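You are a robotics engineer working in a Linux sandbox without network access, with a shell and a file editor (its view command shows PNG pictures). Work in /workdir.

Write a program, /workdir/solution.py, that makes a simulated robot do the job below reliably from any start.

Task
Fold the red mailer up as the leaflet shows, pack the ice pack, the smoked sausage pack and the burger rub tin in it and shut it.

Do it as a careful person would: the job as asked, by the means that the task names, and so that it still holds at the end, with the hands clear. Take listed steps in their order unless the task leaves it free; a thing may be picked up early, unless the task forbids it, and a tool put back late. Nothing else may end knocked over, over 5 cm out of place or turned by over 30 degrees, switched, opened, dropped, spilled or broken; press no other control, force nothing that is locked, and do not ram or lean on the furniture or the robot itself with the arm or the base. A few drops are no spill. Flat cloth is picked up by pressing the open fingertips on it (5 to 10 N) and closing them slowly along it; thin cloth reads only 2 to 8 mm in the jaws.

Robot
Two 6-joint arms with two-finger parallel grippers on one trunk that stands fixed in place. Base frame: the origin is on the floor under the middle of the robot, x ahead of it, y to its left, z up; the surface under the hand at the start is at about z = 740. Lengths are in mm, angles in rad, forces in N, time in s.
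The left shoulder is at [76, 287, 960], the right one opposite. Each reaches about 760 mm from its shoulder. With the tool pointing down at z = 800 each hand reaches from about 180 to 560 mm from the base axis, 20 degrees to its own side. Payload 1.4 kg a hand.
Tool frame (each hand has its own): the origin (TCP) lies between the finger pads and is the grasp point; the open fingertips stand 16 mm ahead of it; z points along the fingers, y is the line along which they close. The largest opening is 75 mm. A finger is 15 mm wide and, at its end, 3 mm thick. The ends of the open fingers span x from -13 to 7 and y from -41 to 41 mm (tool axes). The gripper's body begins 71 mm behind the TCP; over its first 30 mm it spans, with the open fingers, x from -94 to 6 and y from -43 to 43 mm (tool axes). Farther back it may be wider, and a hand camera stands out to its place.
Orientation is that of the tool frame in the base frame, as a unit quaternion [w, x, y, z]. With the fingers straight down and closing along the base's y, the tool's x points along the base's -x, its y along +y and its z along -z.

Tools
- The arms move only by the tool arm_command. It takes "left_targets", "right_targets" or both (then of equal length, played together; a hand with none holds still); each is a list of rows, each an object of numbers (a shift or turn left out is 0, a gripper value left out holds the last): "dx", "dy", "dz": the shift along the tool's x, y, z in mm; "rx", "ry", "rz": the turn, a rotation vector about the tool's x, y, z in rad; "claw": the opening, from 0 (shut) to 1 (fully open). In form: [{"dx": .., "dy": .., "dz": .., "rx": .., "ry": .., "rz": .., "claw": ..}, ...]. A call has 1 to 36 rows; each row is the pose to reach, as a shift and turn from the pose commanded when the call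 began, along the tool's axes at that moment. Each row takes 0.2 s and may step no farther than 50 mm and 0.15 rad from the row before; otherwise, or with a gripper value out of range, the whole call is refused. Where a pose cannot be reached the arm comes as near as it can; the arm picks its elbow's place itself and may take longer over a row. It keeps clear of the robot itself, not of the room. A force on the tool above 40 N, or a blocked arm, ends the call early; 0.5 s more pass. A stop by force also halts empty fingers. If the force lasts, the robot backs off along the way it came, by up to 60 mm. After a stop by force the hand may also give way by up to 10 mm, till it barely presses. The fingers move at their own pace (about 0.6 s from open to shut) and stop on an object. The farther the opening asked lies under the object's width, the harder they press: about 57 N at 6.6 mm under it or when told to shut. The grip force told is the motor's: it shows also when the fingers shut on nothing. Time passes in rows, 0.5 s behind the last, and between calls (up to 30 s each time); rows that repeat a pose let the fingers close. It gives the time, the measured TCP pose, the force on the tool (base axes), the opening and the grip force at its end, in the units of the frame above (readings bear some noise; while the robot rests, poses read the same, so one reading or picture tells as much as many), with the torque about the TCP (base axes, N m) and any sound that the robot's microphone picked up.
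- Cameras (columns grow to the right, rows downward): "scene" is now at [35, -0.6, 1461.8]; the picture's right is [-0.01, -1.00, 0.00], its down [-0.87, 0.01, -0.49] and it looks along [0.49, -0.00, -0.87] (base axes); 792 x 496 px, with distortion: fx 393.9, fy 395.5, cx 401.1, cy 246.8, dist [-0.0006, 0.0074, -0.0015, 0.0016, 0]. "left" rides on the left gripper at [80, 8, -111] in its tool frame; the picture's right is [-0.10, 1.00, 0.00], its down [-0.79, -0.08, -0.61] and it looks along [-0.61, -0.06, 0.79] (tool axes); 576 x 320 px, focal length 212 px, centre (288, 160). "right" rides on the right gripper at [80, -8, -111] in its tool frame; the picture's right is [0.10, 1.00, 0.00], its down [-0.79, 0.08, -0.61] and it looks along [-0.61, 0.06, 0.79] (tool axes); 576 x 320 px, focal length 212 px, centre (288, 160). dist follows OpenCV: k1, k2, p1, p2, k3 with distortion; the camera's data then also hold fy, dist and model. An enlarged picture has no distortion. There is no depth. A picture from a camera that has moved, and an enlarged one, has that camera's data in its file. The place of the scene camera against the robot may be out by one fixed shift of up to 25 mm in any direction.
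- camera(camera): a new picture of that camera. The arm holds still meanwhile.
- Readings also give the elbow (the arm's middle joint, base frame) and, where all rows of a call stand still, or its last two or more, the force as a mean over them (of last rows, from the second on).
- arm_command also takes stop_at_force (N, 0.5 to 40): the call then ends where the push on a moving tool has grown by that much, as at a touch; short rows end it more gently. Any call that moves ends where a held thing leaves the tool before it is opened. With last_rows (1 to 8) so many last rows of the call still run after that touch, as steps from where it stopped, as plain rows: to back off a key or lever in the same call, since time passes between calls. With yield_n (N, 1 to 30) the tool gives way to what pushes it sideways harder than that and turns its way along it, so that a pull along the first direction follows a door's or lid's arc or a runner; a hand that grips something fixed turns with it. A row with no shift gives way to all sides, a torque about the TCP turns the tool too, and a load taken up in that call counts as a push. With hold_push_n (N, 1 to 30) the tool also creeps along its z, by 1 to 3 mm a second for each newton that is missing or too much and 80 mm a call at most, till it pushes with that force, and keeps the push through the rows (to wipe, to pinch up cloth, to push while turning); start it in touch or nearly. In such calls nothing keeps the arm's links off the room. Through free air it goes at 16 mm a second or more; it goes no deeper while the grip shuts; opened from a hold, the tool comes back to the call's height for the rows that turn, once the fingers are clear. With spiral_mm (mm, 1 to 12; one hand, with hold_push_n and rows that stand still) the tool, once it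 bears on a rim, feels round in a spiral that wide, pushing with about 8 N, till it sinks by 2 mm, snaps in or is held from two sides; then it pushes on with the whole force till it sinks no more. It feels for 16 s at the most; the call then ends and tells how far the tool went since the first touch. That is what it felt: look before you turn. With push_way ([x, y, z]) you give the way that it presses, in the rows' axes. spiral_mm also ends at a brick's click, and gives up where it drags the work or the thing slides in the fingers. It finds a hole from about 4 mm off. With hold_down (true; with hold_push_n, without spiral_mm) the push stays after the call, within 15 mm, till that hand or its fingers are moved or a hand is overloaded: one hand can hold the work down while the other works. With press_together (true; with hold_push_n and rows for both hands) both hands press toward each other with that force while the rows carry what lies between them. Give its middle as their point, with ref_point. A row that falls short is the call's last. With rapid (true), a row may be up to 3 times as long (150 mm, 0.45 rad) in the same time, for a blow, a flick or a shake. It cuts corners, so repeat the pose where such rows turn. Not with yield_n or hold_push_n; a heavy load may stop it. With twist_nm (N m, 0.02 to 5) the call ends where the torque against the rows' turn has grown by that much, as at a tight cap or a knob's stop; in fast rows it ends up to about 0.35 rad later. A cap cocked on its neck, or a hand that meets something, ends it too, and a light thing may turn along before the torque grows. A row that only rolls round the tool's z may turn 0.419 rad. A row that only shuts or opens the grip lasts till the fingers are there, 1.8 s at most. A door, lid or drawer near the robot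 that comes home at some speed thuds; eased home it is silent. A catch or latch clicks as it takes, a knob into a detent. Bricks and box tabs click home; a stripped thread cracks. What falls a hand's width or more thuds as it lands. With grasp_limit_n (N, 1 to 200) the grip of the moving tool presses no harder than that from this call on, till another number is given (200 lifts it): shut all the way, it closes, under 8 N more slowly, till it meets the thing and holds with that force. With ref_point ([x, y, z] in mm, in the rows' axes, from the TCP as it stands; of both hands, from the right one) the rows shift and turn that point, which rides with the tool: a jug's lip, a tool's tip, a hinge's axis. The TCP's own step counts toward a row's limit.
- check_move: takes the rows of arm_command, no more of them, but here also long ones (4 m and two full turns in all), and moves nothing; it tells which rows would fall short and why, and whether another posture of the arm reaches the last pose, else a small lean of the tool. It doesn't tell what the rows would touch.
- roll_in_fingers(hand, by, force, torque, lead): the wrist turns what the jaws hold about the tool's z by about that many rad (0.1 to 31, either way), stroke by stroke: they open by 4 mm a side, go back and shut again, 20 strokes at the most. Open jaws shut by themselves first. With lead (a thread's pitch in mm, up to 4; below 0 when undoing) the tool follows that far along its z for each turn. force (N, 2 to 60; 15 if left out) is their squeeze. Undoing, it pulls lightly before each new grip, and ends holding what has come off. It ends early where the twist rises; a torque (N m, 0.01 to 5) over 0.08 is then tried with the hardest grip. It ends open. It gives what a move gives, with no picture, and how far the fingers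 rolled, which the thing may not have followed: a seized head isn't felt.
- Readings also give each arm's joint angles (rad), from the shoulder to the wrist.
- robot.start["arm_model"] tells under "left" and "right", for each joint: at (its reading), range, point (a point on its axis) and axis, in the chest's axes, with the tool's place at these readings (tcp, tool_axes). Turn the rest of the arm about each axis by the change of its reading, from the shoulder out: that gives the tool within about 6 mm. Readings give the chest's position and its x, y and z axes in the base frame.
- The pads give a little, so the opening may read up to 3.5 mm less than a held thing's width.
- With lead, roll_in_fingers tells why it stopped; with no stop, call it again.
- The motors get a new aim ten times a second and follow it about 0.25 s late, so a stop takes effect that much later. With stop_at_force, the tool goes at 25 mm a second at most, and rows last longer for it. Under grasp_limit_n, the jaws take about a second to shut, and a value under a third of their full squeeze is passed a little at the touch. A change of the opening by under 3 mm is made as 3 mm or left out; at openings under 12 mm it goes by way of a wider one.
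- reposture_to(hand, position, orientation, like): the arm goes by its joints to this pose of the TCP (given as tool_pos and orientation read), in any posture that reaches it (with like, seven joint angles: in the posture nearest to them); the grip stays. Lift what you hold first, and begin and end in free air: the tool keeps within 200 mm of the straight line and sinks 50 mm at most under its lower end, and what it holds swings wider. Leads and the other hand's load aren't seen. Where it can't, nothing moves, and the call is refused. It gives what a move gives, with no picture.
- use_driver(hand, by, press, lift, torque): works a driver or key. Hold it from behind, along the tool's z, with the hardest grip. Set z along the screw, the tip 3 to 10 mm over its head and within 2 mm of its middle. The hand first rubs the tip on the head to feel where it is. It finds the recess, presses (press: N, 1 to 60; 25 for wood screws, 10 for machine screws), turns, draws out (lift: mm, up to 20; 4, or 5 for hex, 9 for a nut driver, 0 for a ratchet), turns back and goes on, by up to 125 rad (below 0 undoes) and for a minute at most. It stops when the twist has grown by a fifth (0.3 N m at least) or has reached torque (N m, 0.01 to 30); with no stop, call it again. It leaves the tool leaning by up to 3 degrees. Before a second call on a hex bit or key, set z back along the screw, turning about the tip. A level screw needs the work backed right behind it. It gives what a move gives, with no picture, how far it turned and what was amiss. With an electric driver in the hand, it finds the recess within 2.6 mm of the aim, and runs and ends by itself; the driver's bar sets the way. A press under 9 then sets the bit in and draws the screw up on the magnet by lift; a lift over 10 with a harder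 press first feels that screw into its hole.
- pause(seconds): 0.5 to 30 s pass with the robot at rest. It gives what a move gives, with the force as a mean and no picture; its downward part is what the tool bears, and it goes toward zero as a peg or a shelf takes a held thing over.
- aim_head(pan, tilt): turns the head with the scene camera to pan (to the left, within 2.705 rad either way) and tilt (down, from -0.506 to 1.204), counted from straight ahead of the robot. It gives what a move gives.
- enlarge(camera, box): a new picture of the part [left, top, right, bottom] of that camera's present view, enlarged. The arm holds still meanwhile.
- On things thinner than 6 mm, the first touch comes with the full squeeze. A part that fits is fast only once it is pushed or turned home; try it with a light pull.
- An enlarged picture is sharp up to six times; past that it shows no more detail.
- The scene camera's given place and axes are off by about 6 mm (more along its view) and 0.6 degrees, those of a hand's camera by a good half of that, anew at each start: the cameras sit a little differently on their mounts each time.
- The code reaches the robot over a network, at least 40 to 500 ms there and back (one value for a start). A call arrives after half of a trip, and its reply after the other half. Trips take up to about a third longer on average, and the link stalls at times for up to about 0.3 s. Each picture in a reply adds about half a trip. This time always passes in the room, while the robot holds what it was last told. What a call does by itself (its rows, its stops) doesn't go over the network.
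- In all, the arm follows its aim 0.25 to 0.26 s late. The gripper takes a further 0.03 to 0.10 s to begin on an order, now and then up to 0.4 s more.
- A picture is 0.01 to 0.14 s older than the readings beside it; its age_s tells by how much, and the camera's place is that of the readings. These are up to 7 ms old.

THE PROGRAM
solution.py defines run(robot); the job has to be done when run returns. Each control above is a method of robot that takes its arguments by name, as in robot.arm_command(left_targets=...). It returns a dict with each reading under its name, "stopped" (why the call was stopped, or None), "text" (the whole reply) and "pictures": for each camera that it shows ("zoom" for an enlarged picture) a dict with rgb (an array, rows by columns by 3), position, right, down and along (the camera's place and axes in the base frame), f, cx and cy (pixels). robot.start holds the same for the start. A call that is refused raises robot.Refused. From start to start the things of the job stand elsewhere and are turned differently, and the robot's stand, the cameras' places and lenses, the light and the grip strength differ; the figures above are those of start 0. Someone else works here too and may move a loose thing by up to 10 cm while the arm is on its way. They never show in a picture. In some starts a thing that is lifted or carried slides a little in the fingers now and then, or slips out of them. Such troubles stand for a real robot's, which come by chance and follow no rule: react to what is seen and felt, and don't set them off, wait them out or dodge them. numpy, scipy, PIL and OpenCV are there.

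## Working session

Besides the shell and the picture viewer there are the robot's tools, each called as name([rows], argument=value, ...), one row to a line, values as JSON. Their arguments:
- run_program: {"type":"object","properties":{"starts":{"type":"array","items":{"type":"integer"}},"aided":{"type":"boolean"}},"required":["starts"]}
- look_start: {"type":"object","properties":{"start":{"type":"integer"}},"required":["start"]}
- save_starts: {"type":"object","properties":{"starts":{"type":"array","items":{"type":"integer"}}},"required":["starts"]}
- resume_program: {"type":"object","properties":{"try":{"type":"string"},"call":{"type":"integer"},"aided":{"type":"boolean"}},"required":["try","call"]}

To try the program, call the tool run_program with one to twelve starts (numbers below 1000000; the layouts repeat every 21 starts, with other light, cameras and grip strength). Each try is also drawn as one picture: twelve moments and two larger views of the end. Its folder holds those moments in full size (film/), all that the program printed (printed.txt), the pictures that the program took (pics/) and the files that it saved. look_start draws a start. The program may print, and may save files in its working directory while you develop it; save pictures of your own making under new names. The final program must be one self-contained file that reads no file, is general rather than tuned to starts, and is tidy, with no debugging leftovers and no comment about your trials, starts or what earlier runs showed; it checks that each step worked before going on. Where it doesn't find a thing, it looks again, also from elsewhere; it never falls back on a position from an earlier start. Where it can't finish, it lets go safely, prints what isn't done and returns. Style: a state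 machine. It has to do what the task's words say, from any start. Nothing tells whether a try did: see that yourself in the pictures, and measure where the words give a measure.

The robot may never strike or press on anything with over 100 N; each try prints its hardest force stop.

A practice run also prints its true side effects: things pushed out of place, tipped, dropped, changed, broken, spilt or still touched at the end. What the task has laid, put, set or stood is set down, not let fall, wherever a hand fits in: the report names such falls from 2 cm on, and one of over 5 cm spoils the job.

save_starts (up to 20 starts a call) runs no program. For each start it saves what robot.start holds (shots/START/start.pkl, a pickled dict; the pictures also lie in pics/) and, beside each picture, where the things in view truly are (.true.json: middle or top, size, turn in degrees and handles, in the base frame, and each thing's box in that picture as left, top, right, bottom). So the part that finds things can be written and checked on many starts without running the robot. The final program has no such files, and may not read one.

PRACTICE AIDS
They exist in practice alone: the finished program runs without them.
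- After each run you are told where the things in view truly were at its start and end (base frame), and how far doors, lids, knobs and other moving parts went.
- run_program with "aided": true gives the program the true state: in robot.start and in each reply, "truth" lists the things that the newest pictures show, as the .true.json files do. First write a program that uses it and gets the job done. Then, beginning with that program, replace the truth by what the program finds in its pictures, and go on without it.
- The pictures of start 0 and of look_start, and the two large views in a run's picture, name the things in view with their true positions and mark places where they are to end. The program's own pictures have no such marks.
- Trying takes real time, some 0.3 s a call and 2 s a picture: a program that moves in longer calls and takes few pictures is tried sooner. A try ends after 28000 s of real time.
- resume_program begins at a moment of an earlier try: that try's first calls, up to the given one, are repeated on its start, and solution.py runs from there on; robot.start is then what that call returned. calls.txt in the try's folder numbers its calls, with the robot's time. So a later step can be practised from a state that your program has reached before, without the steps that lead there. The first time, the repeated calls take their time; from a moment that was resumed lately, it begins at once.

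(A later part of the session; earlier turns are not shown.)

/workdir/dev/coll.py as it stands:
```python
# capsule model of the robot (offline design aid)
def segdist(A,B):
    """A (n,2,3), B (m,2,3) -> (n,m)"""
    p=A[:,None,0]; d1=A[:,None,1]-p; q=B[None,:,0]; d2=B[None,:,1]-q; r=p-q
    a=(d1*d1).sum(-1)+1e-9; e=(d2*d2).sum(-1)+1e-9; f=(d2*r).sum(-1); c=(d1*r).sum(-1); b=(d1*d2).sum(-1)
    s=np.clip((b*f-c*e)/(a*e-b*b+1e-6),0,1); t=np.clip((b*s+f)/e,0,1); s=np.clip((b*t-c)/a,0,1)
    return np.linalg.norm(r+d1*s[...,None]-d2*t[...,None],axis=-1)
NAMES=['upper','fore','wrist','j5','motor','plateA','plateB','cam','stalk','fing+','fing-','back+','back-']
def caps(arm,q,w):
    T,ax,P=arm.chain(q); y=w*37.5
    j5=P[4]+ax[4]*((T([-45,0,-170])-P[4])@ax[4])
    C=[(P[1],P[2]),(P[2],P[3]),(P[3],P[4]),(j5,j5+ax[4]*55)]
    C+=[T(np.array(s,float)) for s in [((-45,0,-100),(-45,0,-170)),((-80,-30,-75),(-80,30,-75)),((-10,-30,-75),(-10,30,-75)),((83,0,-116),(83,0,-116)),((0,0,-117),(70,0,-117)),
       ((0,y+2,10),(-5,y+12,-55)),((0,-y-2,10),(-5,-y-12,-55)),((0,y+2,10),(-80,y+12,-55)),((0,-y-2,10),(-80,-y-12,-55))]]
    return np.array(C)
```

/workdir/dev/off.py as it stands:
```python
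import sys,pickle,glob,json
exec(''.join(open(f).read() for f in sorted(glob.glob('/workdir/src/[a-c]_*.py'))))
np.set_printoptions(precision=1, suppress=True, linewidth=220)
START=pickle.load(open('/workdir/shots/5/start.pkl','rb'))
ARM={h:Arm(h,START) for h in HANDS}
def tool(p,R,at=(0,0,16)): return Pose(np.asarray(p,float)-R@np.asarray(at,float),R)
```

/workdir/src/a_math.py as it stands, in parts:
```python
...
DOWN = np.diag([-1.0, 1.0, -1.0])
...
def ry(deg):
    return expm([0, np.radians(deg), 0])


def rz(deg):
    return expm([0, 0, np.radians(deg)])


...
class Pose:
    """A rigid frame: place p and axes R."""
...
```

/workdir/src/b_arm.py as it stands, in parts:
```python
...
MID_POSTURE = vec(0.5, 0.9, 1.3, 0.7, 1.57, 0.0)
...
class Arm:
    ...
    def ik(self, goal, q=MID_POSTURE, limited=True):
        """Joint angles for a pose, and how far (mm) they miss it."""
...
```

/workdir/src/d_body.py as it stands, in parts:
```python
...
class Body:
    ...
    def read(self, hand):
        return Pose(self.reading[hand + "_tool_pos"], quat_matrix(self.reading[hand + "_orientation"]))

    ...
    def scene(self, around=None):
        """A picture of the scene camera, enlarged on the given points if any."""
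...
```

```bash
cd /workdir; cat $(ls -d runs/* | tail -1)/log.txt | sed 's/goal [^]]*]//' | tr '\n' ' ' | sed 's/---/\n/g; s/  */ /g'
```

```text
 14 9 -2 down [-63.5 48.6 1.6] [-138.5 48.6 -0.5] shut 65.1 [-68.9 48.5 1.6] [-134. 48.5 -0.4] firm 63.2 11.9 [-69. 49. 1.5] [-134.1 48.9 -0.5] 53 top tip [-66.9 48.4 2.1] F [-7.8 3.3 15.4] w 63/12 | Fwall=17 box [377.0, 23.0, 741.0] 2 tilt 0 
 22 13 -2 down [-63.4 48.7 1.9] [-138.3 48.5 -0.2] shut 52.5 [-73.3 48.3 1.8] [-125.7 48.4 -0.3] firm 52.2 15.4 [-73. 48.3 0.8] [-125.5 48.4 -1.2] 72 top tip [-69.8 46.9 4.7] F [-9.7 0.8 23.3] w 52/14 | Fwall=17 box [384.0, 24.0, 742.0] 2 tilt 0 
 22 13 0 down [-62.9 49.1 2. ] [-137.9 48.8 2.3] shut 40.6 [-73.2 47.5 1.9] [-113.8 47.7 0.7] firm 38.2 3.7 [-71.1 47.8 0.9] [-111.7 47.9 0.1] 95 top tip [-68.5 46.9 0.5] F [-8.3 1.4 21.4] w 37/0 | box [398.0, 23.0, 742.0] 1 tilt 0 
 22 13 -4 down [-64. 49.6 4. ] [-138.8 49.7 -0.3] shut 38.9 [-82.8 49.7 1.9] [-121.6 49.7 -0.4] firm 38.9 0.0 [-83.3 49.4 1. ] [-122.1 49.5 -1.3] 116 top tip [-79.9 48.6 1. ] F [-7.8 1.5 20.3] w 38/0 | box [396.0, 29.0, 742.0] 2 tilt 0 
 26 18 -2 down [-63.2 48.5 2. ] [-138.1 48.5 -0.3] shut 39.4 [-76.2 48. 1.8] [-115.6 48.1 -0.3] firm 39.0 0.1 [-75.2 48.2 0.7] [-114.5 48.2 -1.2] 137 top tip [-72. 46.2 0.3] F [-9.7 1.2 25.2] w 38/0 | box [395.0, 32.0, 742.0] 2 tilt 0 
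 22 10 -2 down [-63. 48.4 1.8] [-138. 48.5 -0.4] shut 41.0 [-74.5 47.9 2. ] [-115.5 48. -0. ] firm 40.6 11.9 [-73.6 48.8 0.9] [-114.6 48.8 -1.2] 158 top tip [-70.5 47.3 0.5] F [-6.7 2.3 20.2] w 38/0 | box [395.0, 35.0, 742.0] 3 tilt 0 
 full 0 down [-63.4 48.3 1.9] [-138.3 48.5 -0.3] shut 39.4 [-76. 48.5 1.9] [-115.3 48.6 -0.3] firm 39.0 0.0 [-74.7 48.6 1. ] [-114.1 48.7 -1. ] 179 top tip [-71.1 46. -0.5] F [-9.3 1.9 22.6] w 38/0 | box [396.0, 37.0, 742.0] 2 tilt 0 184 rel tip [-122.9 48.9 25.3] F [ 2.1 -3. -1.1] w 75/0 | Fwall=3 box [396.0, 37.0, 742.0] 2 tilt 0 
 full 15 down [-60.7 48.7 1.9] [-135.7 48.5 -0.3] shut 52.2 [-69.8 48.1 1.8] [-122. 48.2 -0.3] firm 51.8 15.3 [-69.1 48.7 0.9] [-121.2 48.5 -1. ] 201 top tip [-61.7 46.5 7.6] F [-8.4 1.3 24.3] w 52/14 | Fwall=37 box [388.0, 37.0, 742.0] 3 tilt 0 206 rel tip [-118.2 47.6 23.5] F [ 1.9 -2.6 -1.2] w 75/0 | Fwall=10 box [395.0, 39.0, 742.0] 1 tilt 0 
 full 33 down [-54.1 47.4 2.3] [-129.1 47.3 -0.1] shut 58.9 [-59. 47.8 2.9] [-117.9 48. 0.2] firm 58.9 8.8 [-58.2 48.5 1.7] [-117.1 48.5 -1.1] 223 top tip [-51.7 46.1 3.7] F [-7.1 1. 23.4] w 59/16 | Fwall=48 box [390.0, 39.0, 742.0] 1 tilt 0 228 rel tip [-105.5 47.6 26.1] F [1.4 1. 0.5] w 75/0 | Fwall=23 box [391.0, 40.0, 742.0] 1 tilt 0 == checkpoint 2 call 228 t 252.7 
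```

```bash
cd /workdir; cat > /tmp/t.py <<'E'
exec(open('/workdir/dev/off.py').read()); exec(open('/workdir/dev/coll.py').read())
RAD=np.array([45,45,45,40,30,14,12,15,8,7,8,5,5.])
def ok(h,T,q,w=70):
    a=ARM[h]; q,e=a.ik(T,q); m=np.degrees(np.minimum(q-a.limits[:,0],a.limits[:,1]-q)).min()
    C=caps(a,q,w/75); P=C[2:,0,None]+(C[2:,1]-C[2:,0])[:,None]*np.linspace(0,1,5)[:,None]
    d=(np.hypot(np.maximum(P[...,0]-165,0),np.maximum(np.abs(P[...,2]-833)-36,0)).min(1)-RAD[2:]).min()
    return (e<1 and m>5 and q[2]>.5 and d>10),q
for yaw in (-20,0,20):
  for x in (320,350,380,410,440):
    s=''
    for y in (-100,-50,0,50,100,150):
        box=Pose([x,y,740],rz(yaw)); q=MID_POSTURE; top=-1
        for t in range(0,70,5):
            g,q=ok('left',box*tool([-64,0,2],ry(t)@rz(-90)@DOWN,(0,35,16)),q)
            if not g: break
            top=t
        s+='%4d'%top
    print(yaw,x,s)
E
python3 /tmp/t.py; python3 - <<'E'
import json,glob
for k in range(20):
    d=json.load(open(glob.glob('/workdir/shots/%d/pics/*scene.true.json'%k)[0])); d=d if isinstance(d,list) else d.get('things',d)
    m=[t for t in d if t['name']=='red mailer']
    if m: print(k,m[0]['centre'][:2],m[0]['yaw']+90,end='; ')
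E
```

```text
-20 320   -1  -1  -1  -1  -1  -1
-20 350   20  25  30  35  40  45
-20 380   15  25  30  35  40  40
-20 410   10  20  25  30  35  35
-20 440   10  15  20  25  30  35
0 320   -1  -1  -1  -1  -1  -1
0 350   20  30  35  40  45  45
0 380   15  25  30  35  40  40
0 410    5  20  25  30  35  40
0 440    0  15  20  25  30  35
20 320   30  45  50  55  55  55
20 350   15  40  45  50  50  50
20 380   -1  30  40  40  45  45
20 410   -1  15  30  35  40  40
20 440   -1   5  25  30  35  35
0 [389.0, 79.0] 14.0; 1 [455.0, -21.0] -52.0; 2 [369.0, -1.0] 0.0; 3 [285.0, -121.0] 17.0; 4 [381.0, 6.0] 21.0; 5 [392.0, 21.0] 9.0; 6 [393.0, 57.0] -3.0; 7 [395.0, 51.0] 4.0; 8 [308.0, 8.0] 8.0; 9 [401.0, -52.0] 12.0; 10 [329.0, -82.0] 1.0; 11 [384.0, -2.0] 12.0; 12 [326.0, 10.0] -4.0; 13 [410.0, -80.0] 8.0; 14 [314.0, -102.0] -5.0; 15 [414.0, 20.0] 25.0; 16 [414.0, 54.0] -3.0; 17 [350.0, -140.0] -18.0; 18 [384.0, -9.0] -83.0; 19 [401.0, 78.0] 2.0; 
```

```bash
cd /workdir; ls; ls src dev tools; wc -l src/* dev/*.py
```

```text
__pycache__
dev
pics
runs
shots
solution.py
src
start0
tools
dev:
base.py
bot0.py
coll.py
dry.py
e1.py
e10.py
e11.py
e12.py
e2.py
e3.py
e4.py
e5.py
e6.py
e7.py
e8.py
e9.py
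flat.py
harness.py
mk12.py
off.py
q0.py
q12.py
q5.py
s1.py
s2.py
s3.py
x.py

src:
a_math.py
b_arm.py
c_view.py
d_body.py

tools:
last.sh
mk.sh
mont.py
   87 src/a_math.py
  121 src/b_arm.py
  166 src/c_view.py
  117 src/d_body.py
   38 dev/base.py
   22 dev/bot0.py
   15 dev/coll.py
   51 dev/dry.py
   45 dev/e1.py
   12 dev/e10.py
   11 dev/e11.py
   21 dev/e12.py
   21 dev/e2.py
   29 dev/e3.py
    4 dev/e4.py
   35 dev/e5.py
   21 dev/e6.py
   17 dev/e7.py
   21 dev/e8.py
   29 dev/e9.py
   42 dev/flat.py
   27 dev/harness.py
   21 dev/mk12.py
    6 dev/off.py
   16 dev/q0.py
   16 dev/q12.py
   16 dev/q5.py
   55 dev/s1.py
   68 dev/s2.py
   88 dev/s3.py
   41 dev/x.py
 1279 total
```

```bash
cd /workdir; cat src/a_math.py src/b_arm.py src/d_body.py
```

```text
from copy import copy

import cv2
import numpy as np
from scipy.ndimage import gaussian_filter, map_coordinates
from scipy.spatial.transform import Rotation

TABLE = 740.0                 # height of the work top
HANDS = ("left", "right")
SIDE = {"left": 1, "right": -1}
DOWN = np.diag([-1.0, 1.0, -1.0])


# ---------------------------------------------------------------- rotations

def vec(*a):
    return np.array(a, float)


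def unit(v):
    v = np.asarray(v, float)
    return v / np.linalg.norm(v)


def expm(w):
    return cv2.Rodrigues(np.asarray(w, float))[0]


def logm(R):
    return Rotation.from_matrix(R).as_rotvec()


def rx(deg):
    return expm([np.radians(deg), 0, 0])


def ry(deg):
    return expm([0, np.radians(deg), 0])


def rz(deg):
    return expm([0, 0, np.radians(deg)])


def sind(deg):
    return np.sin(np.radians(deg))


def cosd(deg):
    return np.cos(np.radians(deg))


def wrap(deg, period=360.0):
    return (deg + period / 2) % period - period / 2


def quat_matrix(q):
    return Rotation.from_quat([q[1], q[2], q[3], q[0]]).as_matrix()


class Pose:
    """A rigid frame: place p and axes R."""

    def __init__(self, p, R):
        self.p, self.R = np.asarray(p, float), np.asarray(R, float)

    def __mul__(self, other):
        return Pose(self.p + self.R @ other.p, self.R @ other.R)

    def __call__(self, points):
        return np.asarray(points, float) @ self.R.T + self.p

    def inv(self):
        return Pose(-self.R.T @ self.p, self.R.T)

    def shifted(self, *d):
        return Pose(self.p + np.ravel(d), self.R)

    def moved(self, x):
        """Shifted by x[:3] and turned by x[3:] about its own origin, in the outer axes."""
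        return Pose(self.p + x[:3], expm(x[3:]) @ self.R)

    def minus(self, other):
        return np.r_[self.p - other.p, logm(self.R @ other.R.T)]

    def yaw(self):
        return np.degrees(np.arctan2(self.R[1, 0], self.R[0, 0]))


# ---------------------------------------------------------------- arm model

JOINTS = [0, 1, 3, 4, 5, 6]
MID_POSTURE = vec(0.5, 0.9, 1.3, 0.7, 1.57, 0.0)


class OutOfReach(Exception):
    pass


class Arm:
    """Kinematics of one arm, and a model of how far it lies from its readings."""

    # spread of the error terms: joint offsets, joint gains, sag, camera mount, base shift
    SPREAD = np.r_[np.radians([2, 4, 4, 4, 3, 3]), np.radians([2, 1.5, 1.5, 1, 1, 1]),
                   np.radians([0.3, 0.4, 0.6, 0.6]), [3, 3, 3], np.radians([0.4] * 3), [18, 18, 3]]
    PLAY = np.radians([0.15, 0.12, 0.15, 0.25, 0.3, 0.3])
    STIFFNESS = vec(80, 80, 80, 10, 10, 10) * 1000      # N mm for each rad

    def __init__(self, name, start):
        model, chest = start["arm_model"][name], np.array(start["chest position"])
        self.name = name
        self.q0 = np.array(model["at"])[JOINTS]
        self.limits = np.array(model["range"])[JOINTS]
        self.points = np.array(model["point"])[JOINTS] + chest
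        self.axes = np.array([unit(a) for a in np.array(model["axis"])[JOINTS]])
        self.tool0 = Pose(np.array(model["tcp"]) + chest,
                          Rotation.from_matrix(np.array(model["tool_axes"]).T).as_matrix())
        self.base = self.points[0]
        self.terms = np.zeros(len(self.SPREAD))
        self.sightings = []
        self.tip_sightings = []

    def chain(self, q):
        R, t, axes, points = np.eye(3), np.zeros(3), [], []
        for axis, point, turn in zip(self.axes, self.points, q - self.q0):
            axes.append(R @ axis)
            points.append(R @ point + t)
            r = expm(axis * turn)
            t, R = t + R @ (point - r @ point), R @ r
        return Pose(t, R) * self.tool0, np.array(axes), np.array(points)

    def fk(self, q):
        return self.chain(q)[0]

    def jacobian(self, q, at=None):
        tool, axes, points = self.chain(q)
        at = tool.p if at is None else at
        return tool, np.vstack([np.cross(axes, at - points).T, axes.T])

    def ik(self, goal, q=MID_POSTURE, limited=True):
        """Joint angles for a pose, and how far (mm) they miss it."""
        q, weight = np.array(q, float), vec(1, 1, 1, 200, 200, 200)
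        for _ in range(60):
            tool, J = self.jacobian(q)
            miss = np.r_[goal.p - tool.p, cv2.Rodrigues(goal.R @ tool.R.T)[0].ravel()] * weight
            if np.linalg.norm(miss) < 0.05:
                break
            J = J * weight[:, None]
            step = np.linalg.solve(J.T @ J + 25 * np.eye(6), J.T @ miss)
            q += step * min(1.0, 0.4 / np.abs(step).max())
            if limited:
                q = np.clip(q, self.limits[:, 0], self.limits[:, 1])
        return q, np.linalg.norm(miss)

    def features(self, q):
        """The joints' errors are features(q) @ terms[:16]."""
        tool, axes, points = self.chain(q)
        masses = [(1.0, (points[1] + points[2]) / 2, 2), (1.0, (points[2] + points[3]) / 2, 3),
                  (0.4, points[4], 4), (0.4, points[5], 5), (0.6, tool([-35, 0, -85]), 6)]
        load = [sum(0.0098 * m * (axes[j][1] * (c - points[j])[0] - axes[j][0] * (c - points[j])[1])
                    for m, c, last in masses if j < last) for j in range(6)]
        return np.hstack([np.eye(6), np.diag(q - MID_POSTURE), np.diag(load)[:, 1:5]])

    def true_pose(self, q, read):
        """Where the tool really is, given the joint angles and the pose that it reads."""
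        real = self.fk(q + self.features(q) @ self.terms[:16])
        return (real * self.fk(q).inv() * read).shifted(self.terms[22:25])

    def aim(self, goal, q, wrench):
        """The pose to command, with its joint angles, so that the tool gets to goal and pushes with wrench."""
        real, miss = self.ik(goal.shifted(-self.terms[22:25]), q, limited=False)
        if miss > 3:
            raise OutOfReach("the %s arm is too short" % self.name)
        q = real.copy()
        for _ in range(2):
            q = real - self.features(q) @ self.terms[:16]
        q += wrench @ self.jacobian(real)[1] / self.STIFFNESS
        return self.fk(q), q

    def true_mount(self, mount):
        return mount.moved(self.terms[16:22])

    def calibrate(self):
        """Fit the error terms to the camera poses and the fingertips that were seen."""
        for round_ in range(5):
            A, b = np.diag(self.SPREAD ** -2.0), -self.terms / self.SPREAD ** 2
            for q, read, mount, seen, spread in self.sightings:
                tool, F = self.true_pose(q, read), self.features(q)
                camera = tool * self.true_mount(mount)
                J = self.jacobian(q + F @ self.terms[:16], camera.p - self.terms[22:25])[1]
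                H = np.hstack([J @ F, np.kron(np.eye(2), tool.R), np.eye(6)[:, :3]])
                W = np.linalg.inv(spread + (J * self.PLAY ** 2) @ J.T)
                miss = seen.minus(camera)
                if round_ > 1:
                    W = W / (1 + miss @ W @ miss / 15)
                A, b = A + H.T @ W @ H, b + H.T @ W @ miss
            for lens, mount, tips, pixels in self.tip_sightings:
                def project(x):
                    return lens.at(mount.moved(x)).project(tips).ravel()
                H = np.zeros((pixels.size, len(b)))
                H[:, 16:22] = slopes(project, self.terms[16:22], [0.1] * 3 + [1e-3] * 3)
                A, b = A + H.T @ H / 0.5, b + H.T @ (pixels.ravel() - project(self.terms[16:22])) / 0.5
            self.terms = self.terms + np.linalg.solve(A, b)


def slopes(f, x, steps):
    base = f(x)
    return np.stack([(f(x + h * e) - base) / h for h, e in zip(steps, np.eye(len(x)))], 1)


# ---------------------------------------------------------------- moving and looking

class Goal:
    """A pose of the tool, its opening in mm, and the force with which its point `at` pushes there."""

    def __init__(self, pose, width=None, force=(0, 0, 0), at=(0, 0, 0)):
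        self.pose, self.width = pose, width
        self.wrench = np.r_[force, np.cross(pose.R @ at, force)].astype(float)


class Body:
    """The robot, moved by the tools' true poses."""

    def __init__(self, robot):
        self.robot = robot
        self.reading = robot.start
        self.arm = {h: Arm(h, robot.start) for h in HANDS}
        self.command = {h: self.read(h) for h in HANDS}
        self.posture = {h: self.joints(h) for h in HANDS}
        self.goal = {h: Goal(self.pose(h), self.width(h)) for h in HANDS}
        self.head_turn, self.head_shift = np.eye(3), np.zeros(3)

    def read(self, hand):
        return Pose(self.reading[hand + "_tool_pos"], quat_matrix(self.reading[hand + "_orientation"]))

    def joints(self, hand):
        return np.array(self.reading[hand + "_joint angles"])[JOINTS]

    def pose(self, hand):
        return self.arm[hand].true_pose(self.joints(hand), self.read(hand))

    def width(self, hand):
        return self.reading[hand + "_grip_width"]

    def recalibrate(self, hand):
        arm = self.arm[hand]
        arm.calibrate()
        self.goal[hand].pose = arm.true_pose(self.posture[hand], self.command[hand])

    def move(self, step=30.0, rest=0, **paths):
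        """Lead the hands through their goals (or poses), together, by at most step mm a row."""
        options = {k: paths.pop(k) for k in list(paths) if k not in HANDS}
        paths = {h: p if isinstance(p, list) else [p] for h, p in paths.items()}
        rows, now, q = {h: [] for h in paths}, dict(self.goal), dict(self.posture)
        for leg in range(max(map(len, paths.values()))):
            ends = {h: p[min(leg, len(p) - 1)] for h, p in paths.items()}
            ends = {h: copy(e) if isinstance(e, Goal) else Goal(e) for h, e in ends.items()}
            ways = {h: ends[h].pose.minus(now[h].pose) for h in paths}
            count = max(max(np.linalg.norm(w[:3]) / step, np.linalg.norm(w[3:]) / min(0.12, step / 100),
                            np.linalg.norm(ends[h].wrench[:3] - now[h].wrench[:3]) / 5) for h, w in ways.items())
            count = max(1, int(np.ceil(count)))
            for h, end in ends.items():
                if end.width is None:
                    end.width = now[h].width
                for t in np.arange(1, count + 1) / count:
                    between = Goal(now[h].pose.moved(ways[h] * t), now[h].width + (end.width - now[h].width) * t)
                    between.wrench = now[h].wrench + (end.wrench - now[h].wrench) * t
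                    aim, q[h] = self.arm[h].aim(between.pose, q[h], between.wrench)
                    rows[h].append((aim, q[h], between))
                now[h] = end
        rows = {h: r + r[-1:] * rest for h, r in rows.items()}
        total = len(next(iter(rows.values())))
        return all(self.send({h: r[first:first + 36] for h, r in rows.items()}, options) for first in range(0, total, 36))

    def send(self, rows, options):
        targets = {}
        for h, poses in rows.items():
            targets[h + "_targets"] = []
            for pose, _, goal in poses:
                local = self.command[h].inv() * pose
                row = dict(zip(("dx", "dy", "dz", "rx", "ry", "rz"), map(float, np.r_[local.p, logm(local.R)])))
                targets[h + "_targets"].append(dict(row, claw=float(np.clip(goal.width / 75, 0, 1))))
        verdict = self.robot.check_move(**targets)["text"]
        if "short" in verdict:
            raise OutOfReach(verdict)
        self.reading = self.robot.arm_command(**targets, **options)
        short = self.reading["stopped"] or "out of reach" in self.reading["text"]
        for h, poses in rows.items():
            self.command[h], self.posture[h], self.goal[h] = poses[-1]
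            if short:
                self.command[h], self.posture[h] = self.read(h), self.joints(h)
                self.goal[h] = Goal(self.pose(h), self.goal[h].width)
        return not short

    def settle(self, **goals):
        """Take out what the joints' friction leaves between the free hands and their goals."""
        for _ in range(3):
            misses = {h: g.minus(self.pose(h)) for h, g in goals.items()}
            misses = {h: m for h, m in misses.items() if np.linalg.norm(m[:3]) > 1.5}
            if not misses:
                return
            self.move(**{h: self.goal[h].pose.shifted(np.clip(0.7 * m[:3], -6, 6)) for h, m in misses.items()})

    def scene(self, around=None):
        """A picture of the scene camera, enlarged on the given points if any."""
        if around is None:
            picture = self.robot.camera(camera="scene")["pictures"]["scene"]
        else:
            pixels = self.whole.project(np.asarray(around, float))
            size = np.array(self.whole.rgb.shape[1::-1])
            low, high = np.clip(pixels.min(0) - 8, 0, size - 40), np.clip(pixels.max(0) + 8, 40, size)
            picture = self.robot.enlarge(camera="scene", box=[int(v) for v in np.r_[low, high]])["pictures"]["zoom"]
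        view = View.of(picture)
        view.pose = Pose(view.pose.p + self.head_shift, view.pose.R @ self.head_turn)
        if around is None:
            self.whole = view
        return view

    def hand_view(self, hand):
        """A picture of a hand's camera, at the camera's true pose."""
        view = View.of(self.robot.camera(camera=hand)["pictures"][hand])
        mount = self.read(hand).inv() * view.pose
        view = view.at(self.pose(hand) * self.arm[hand].true_mount(mount))
        view.mount = mount
        return view
```

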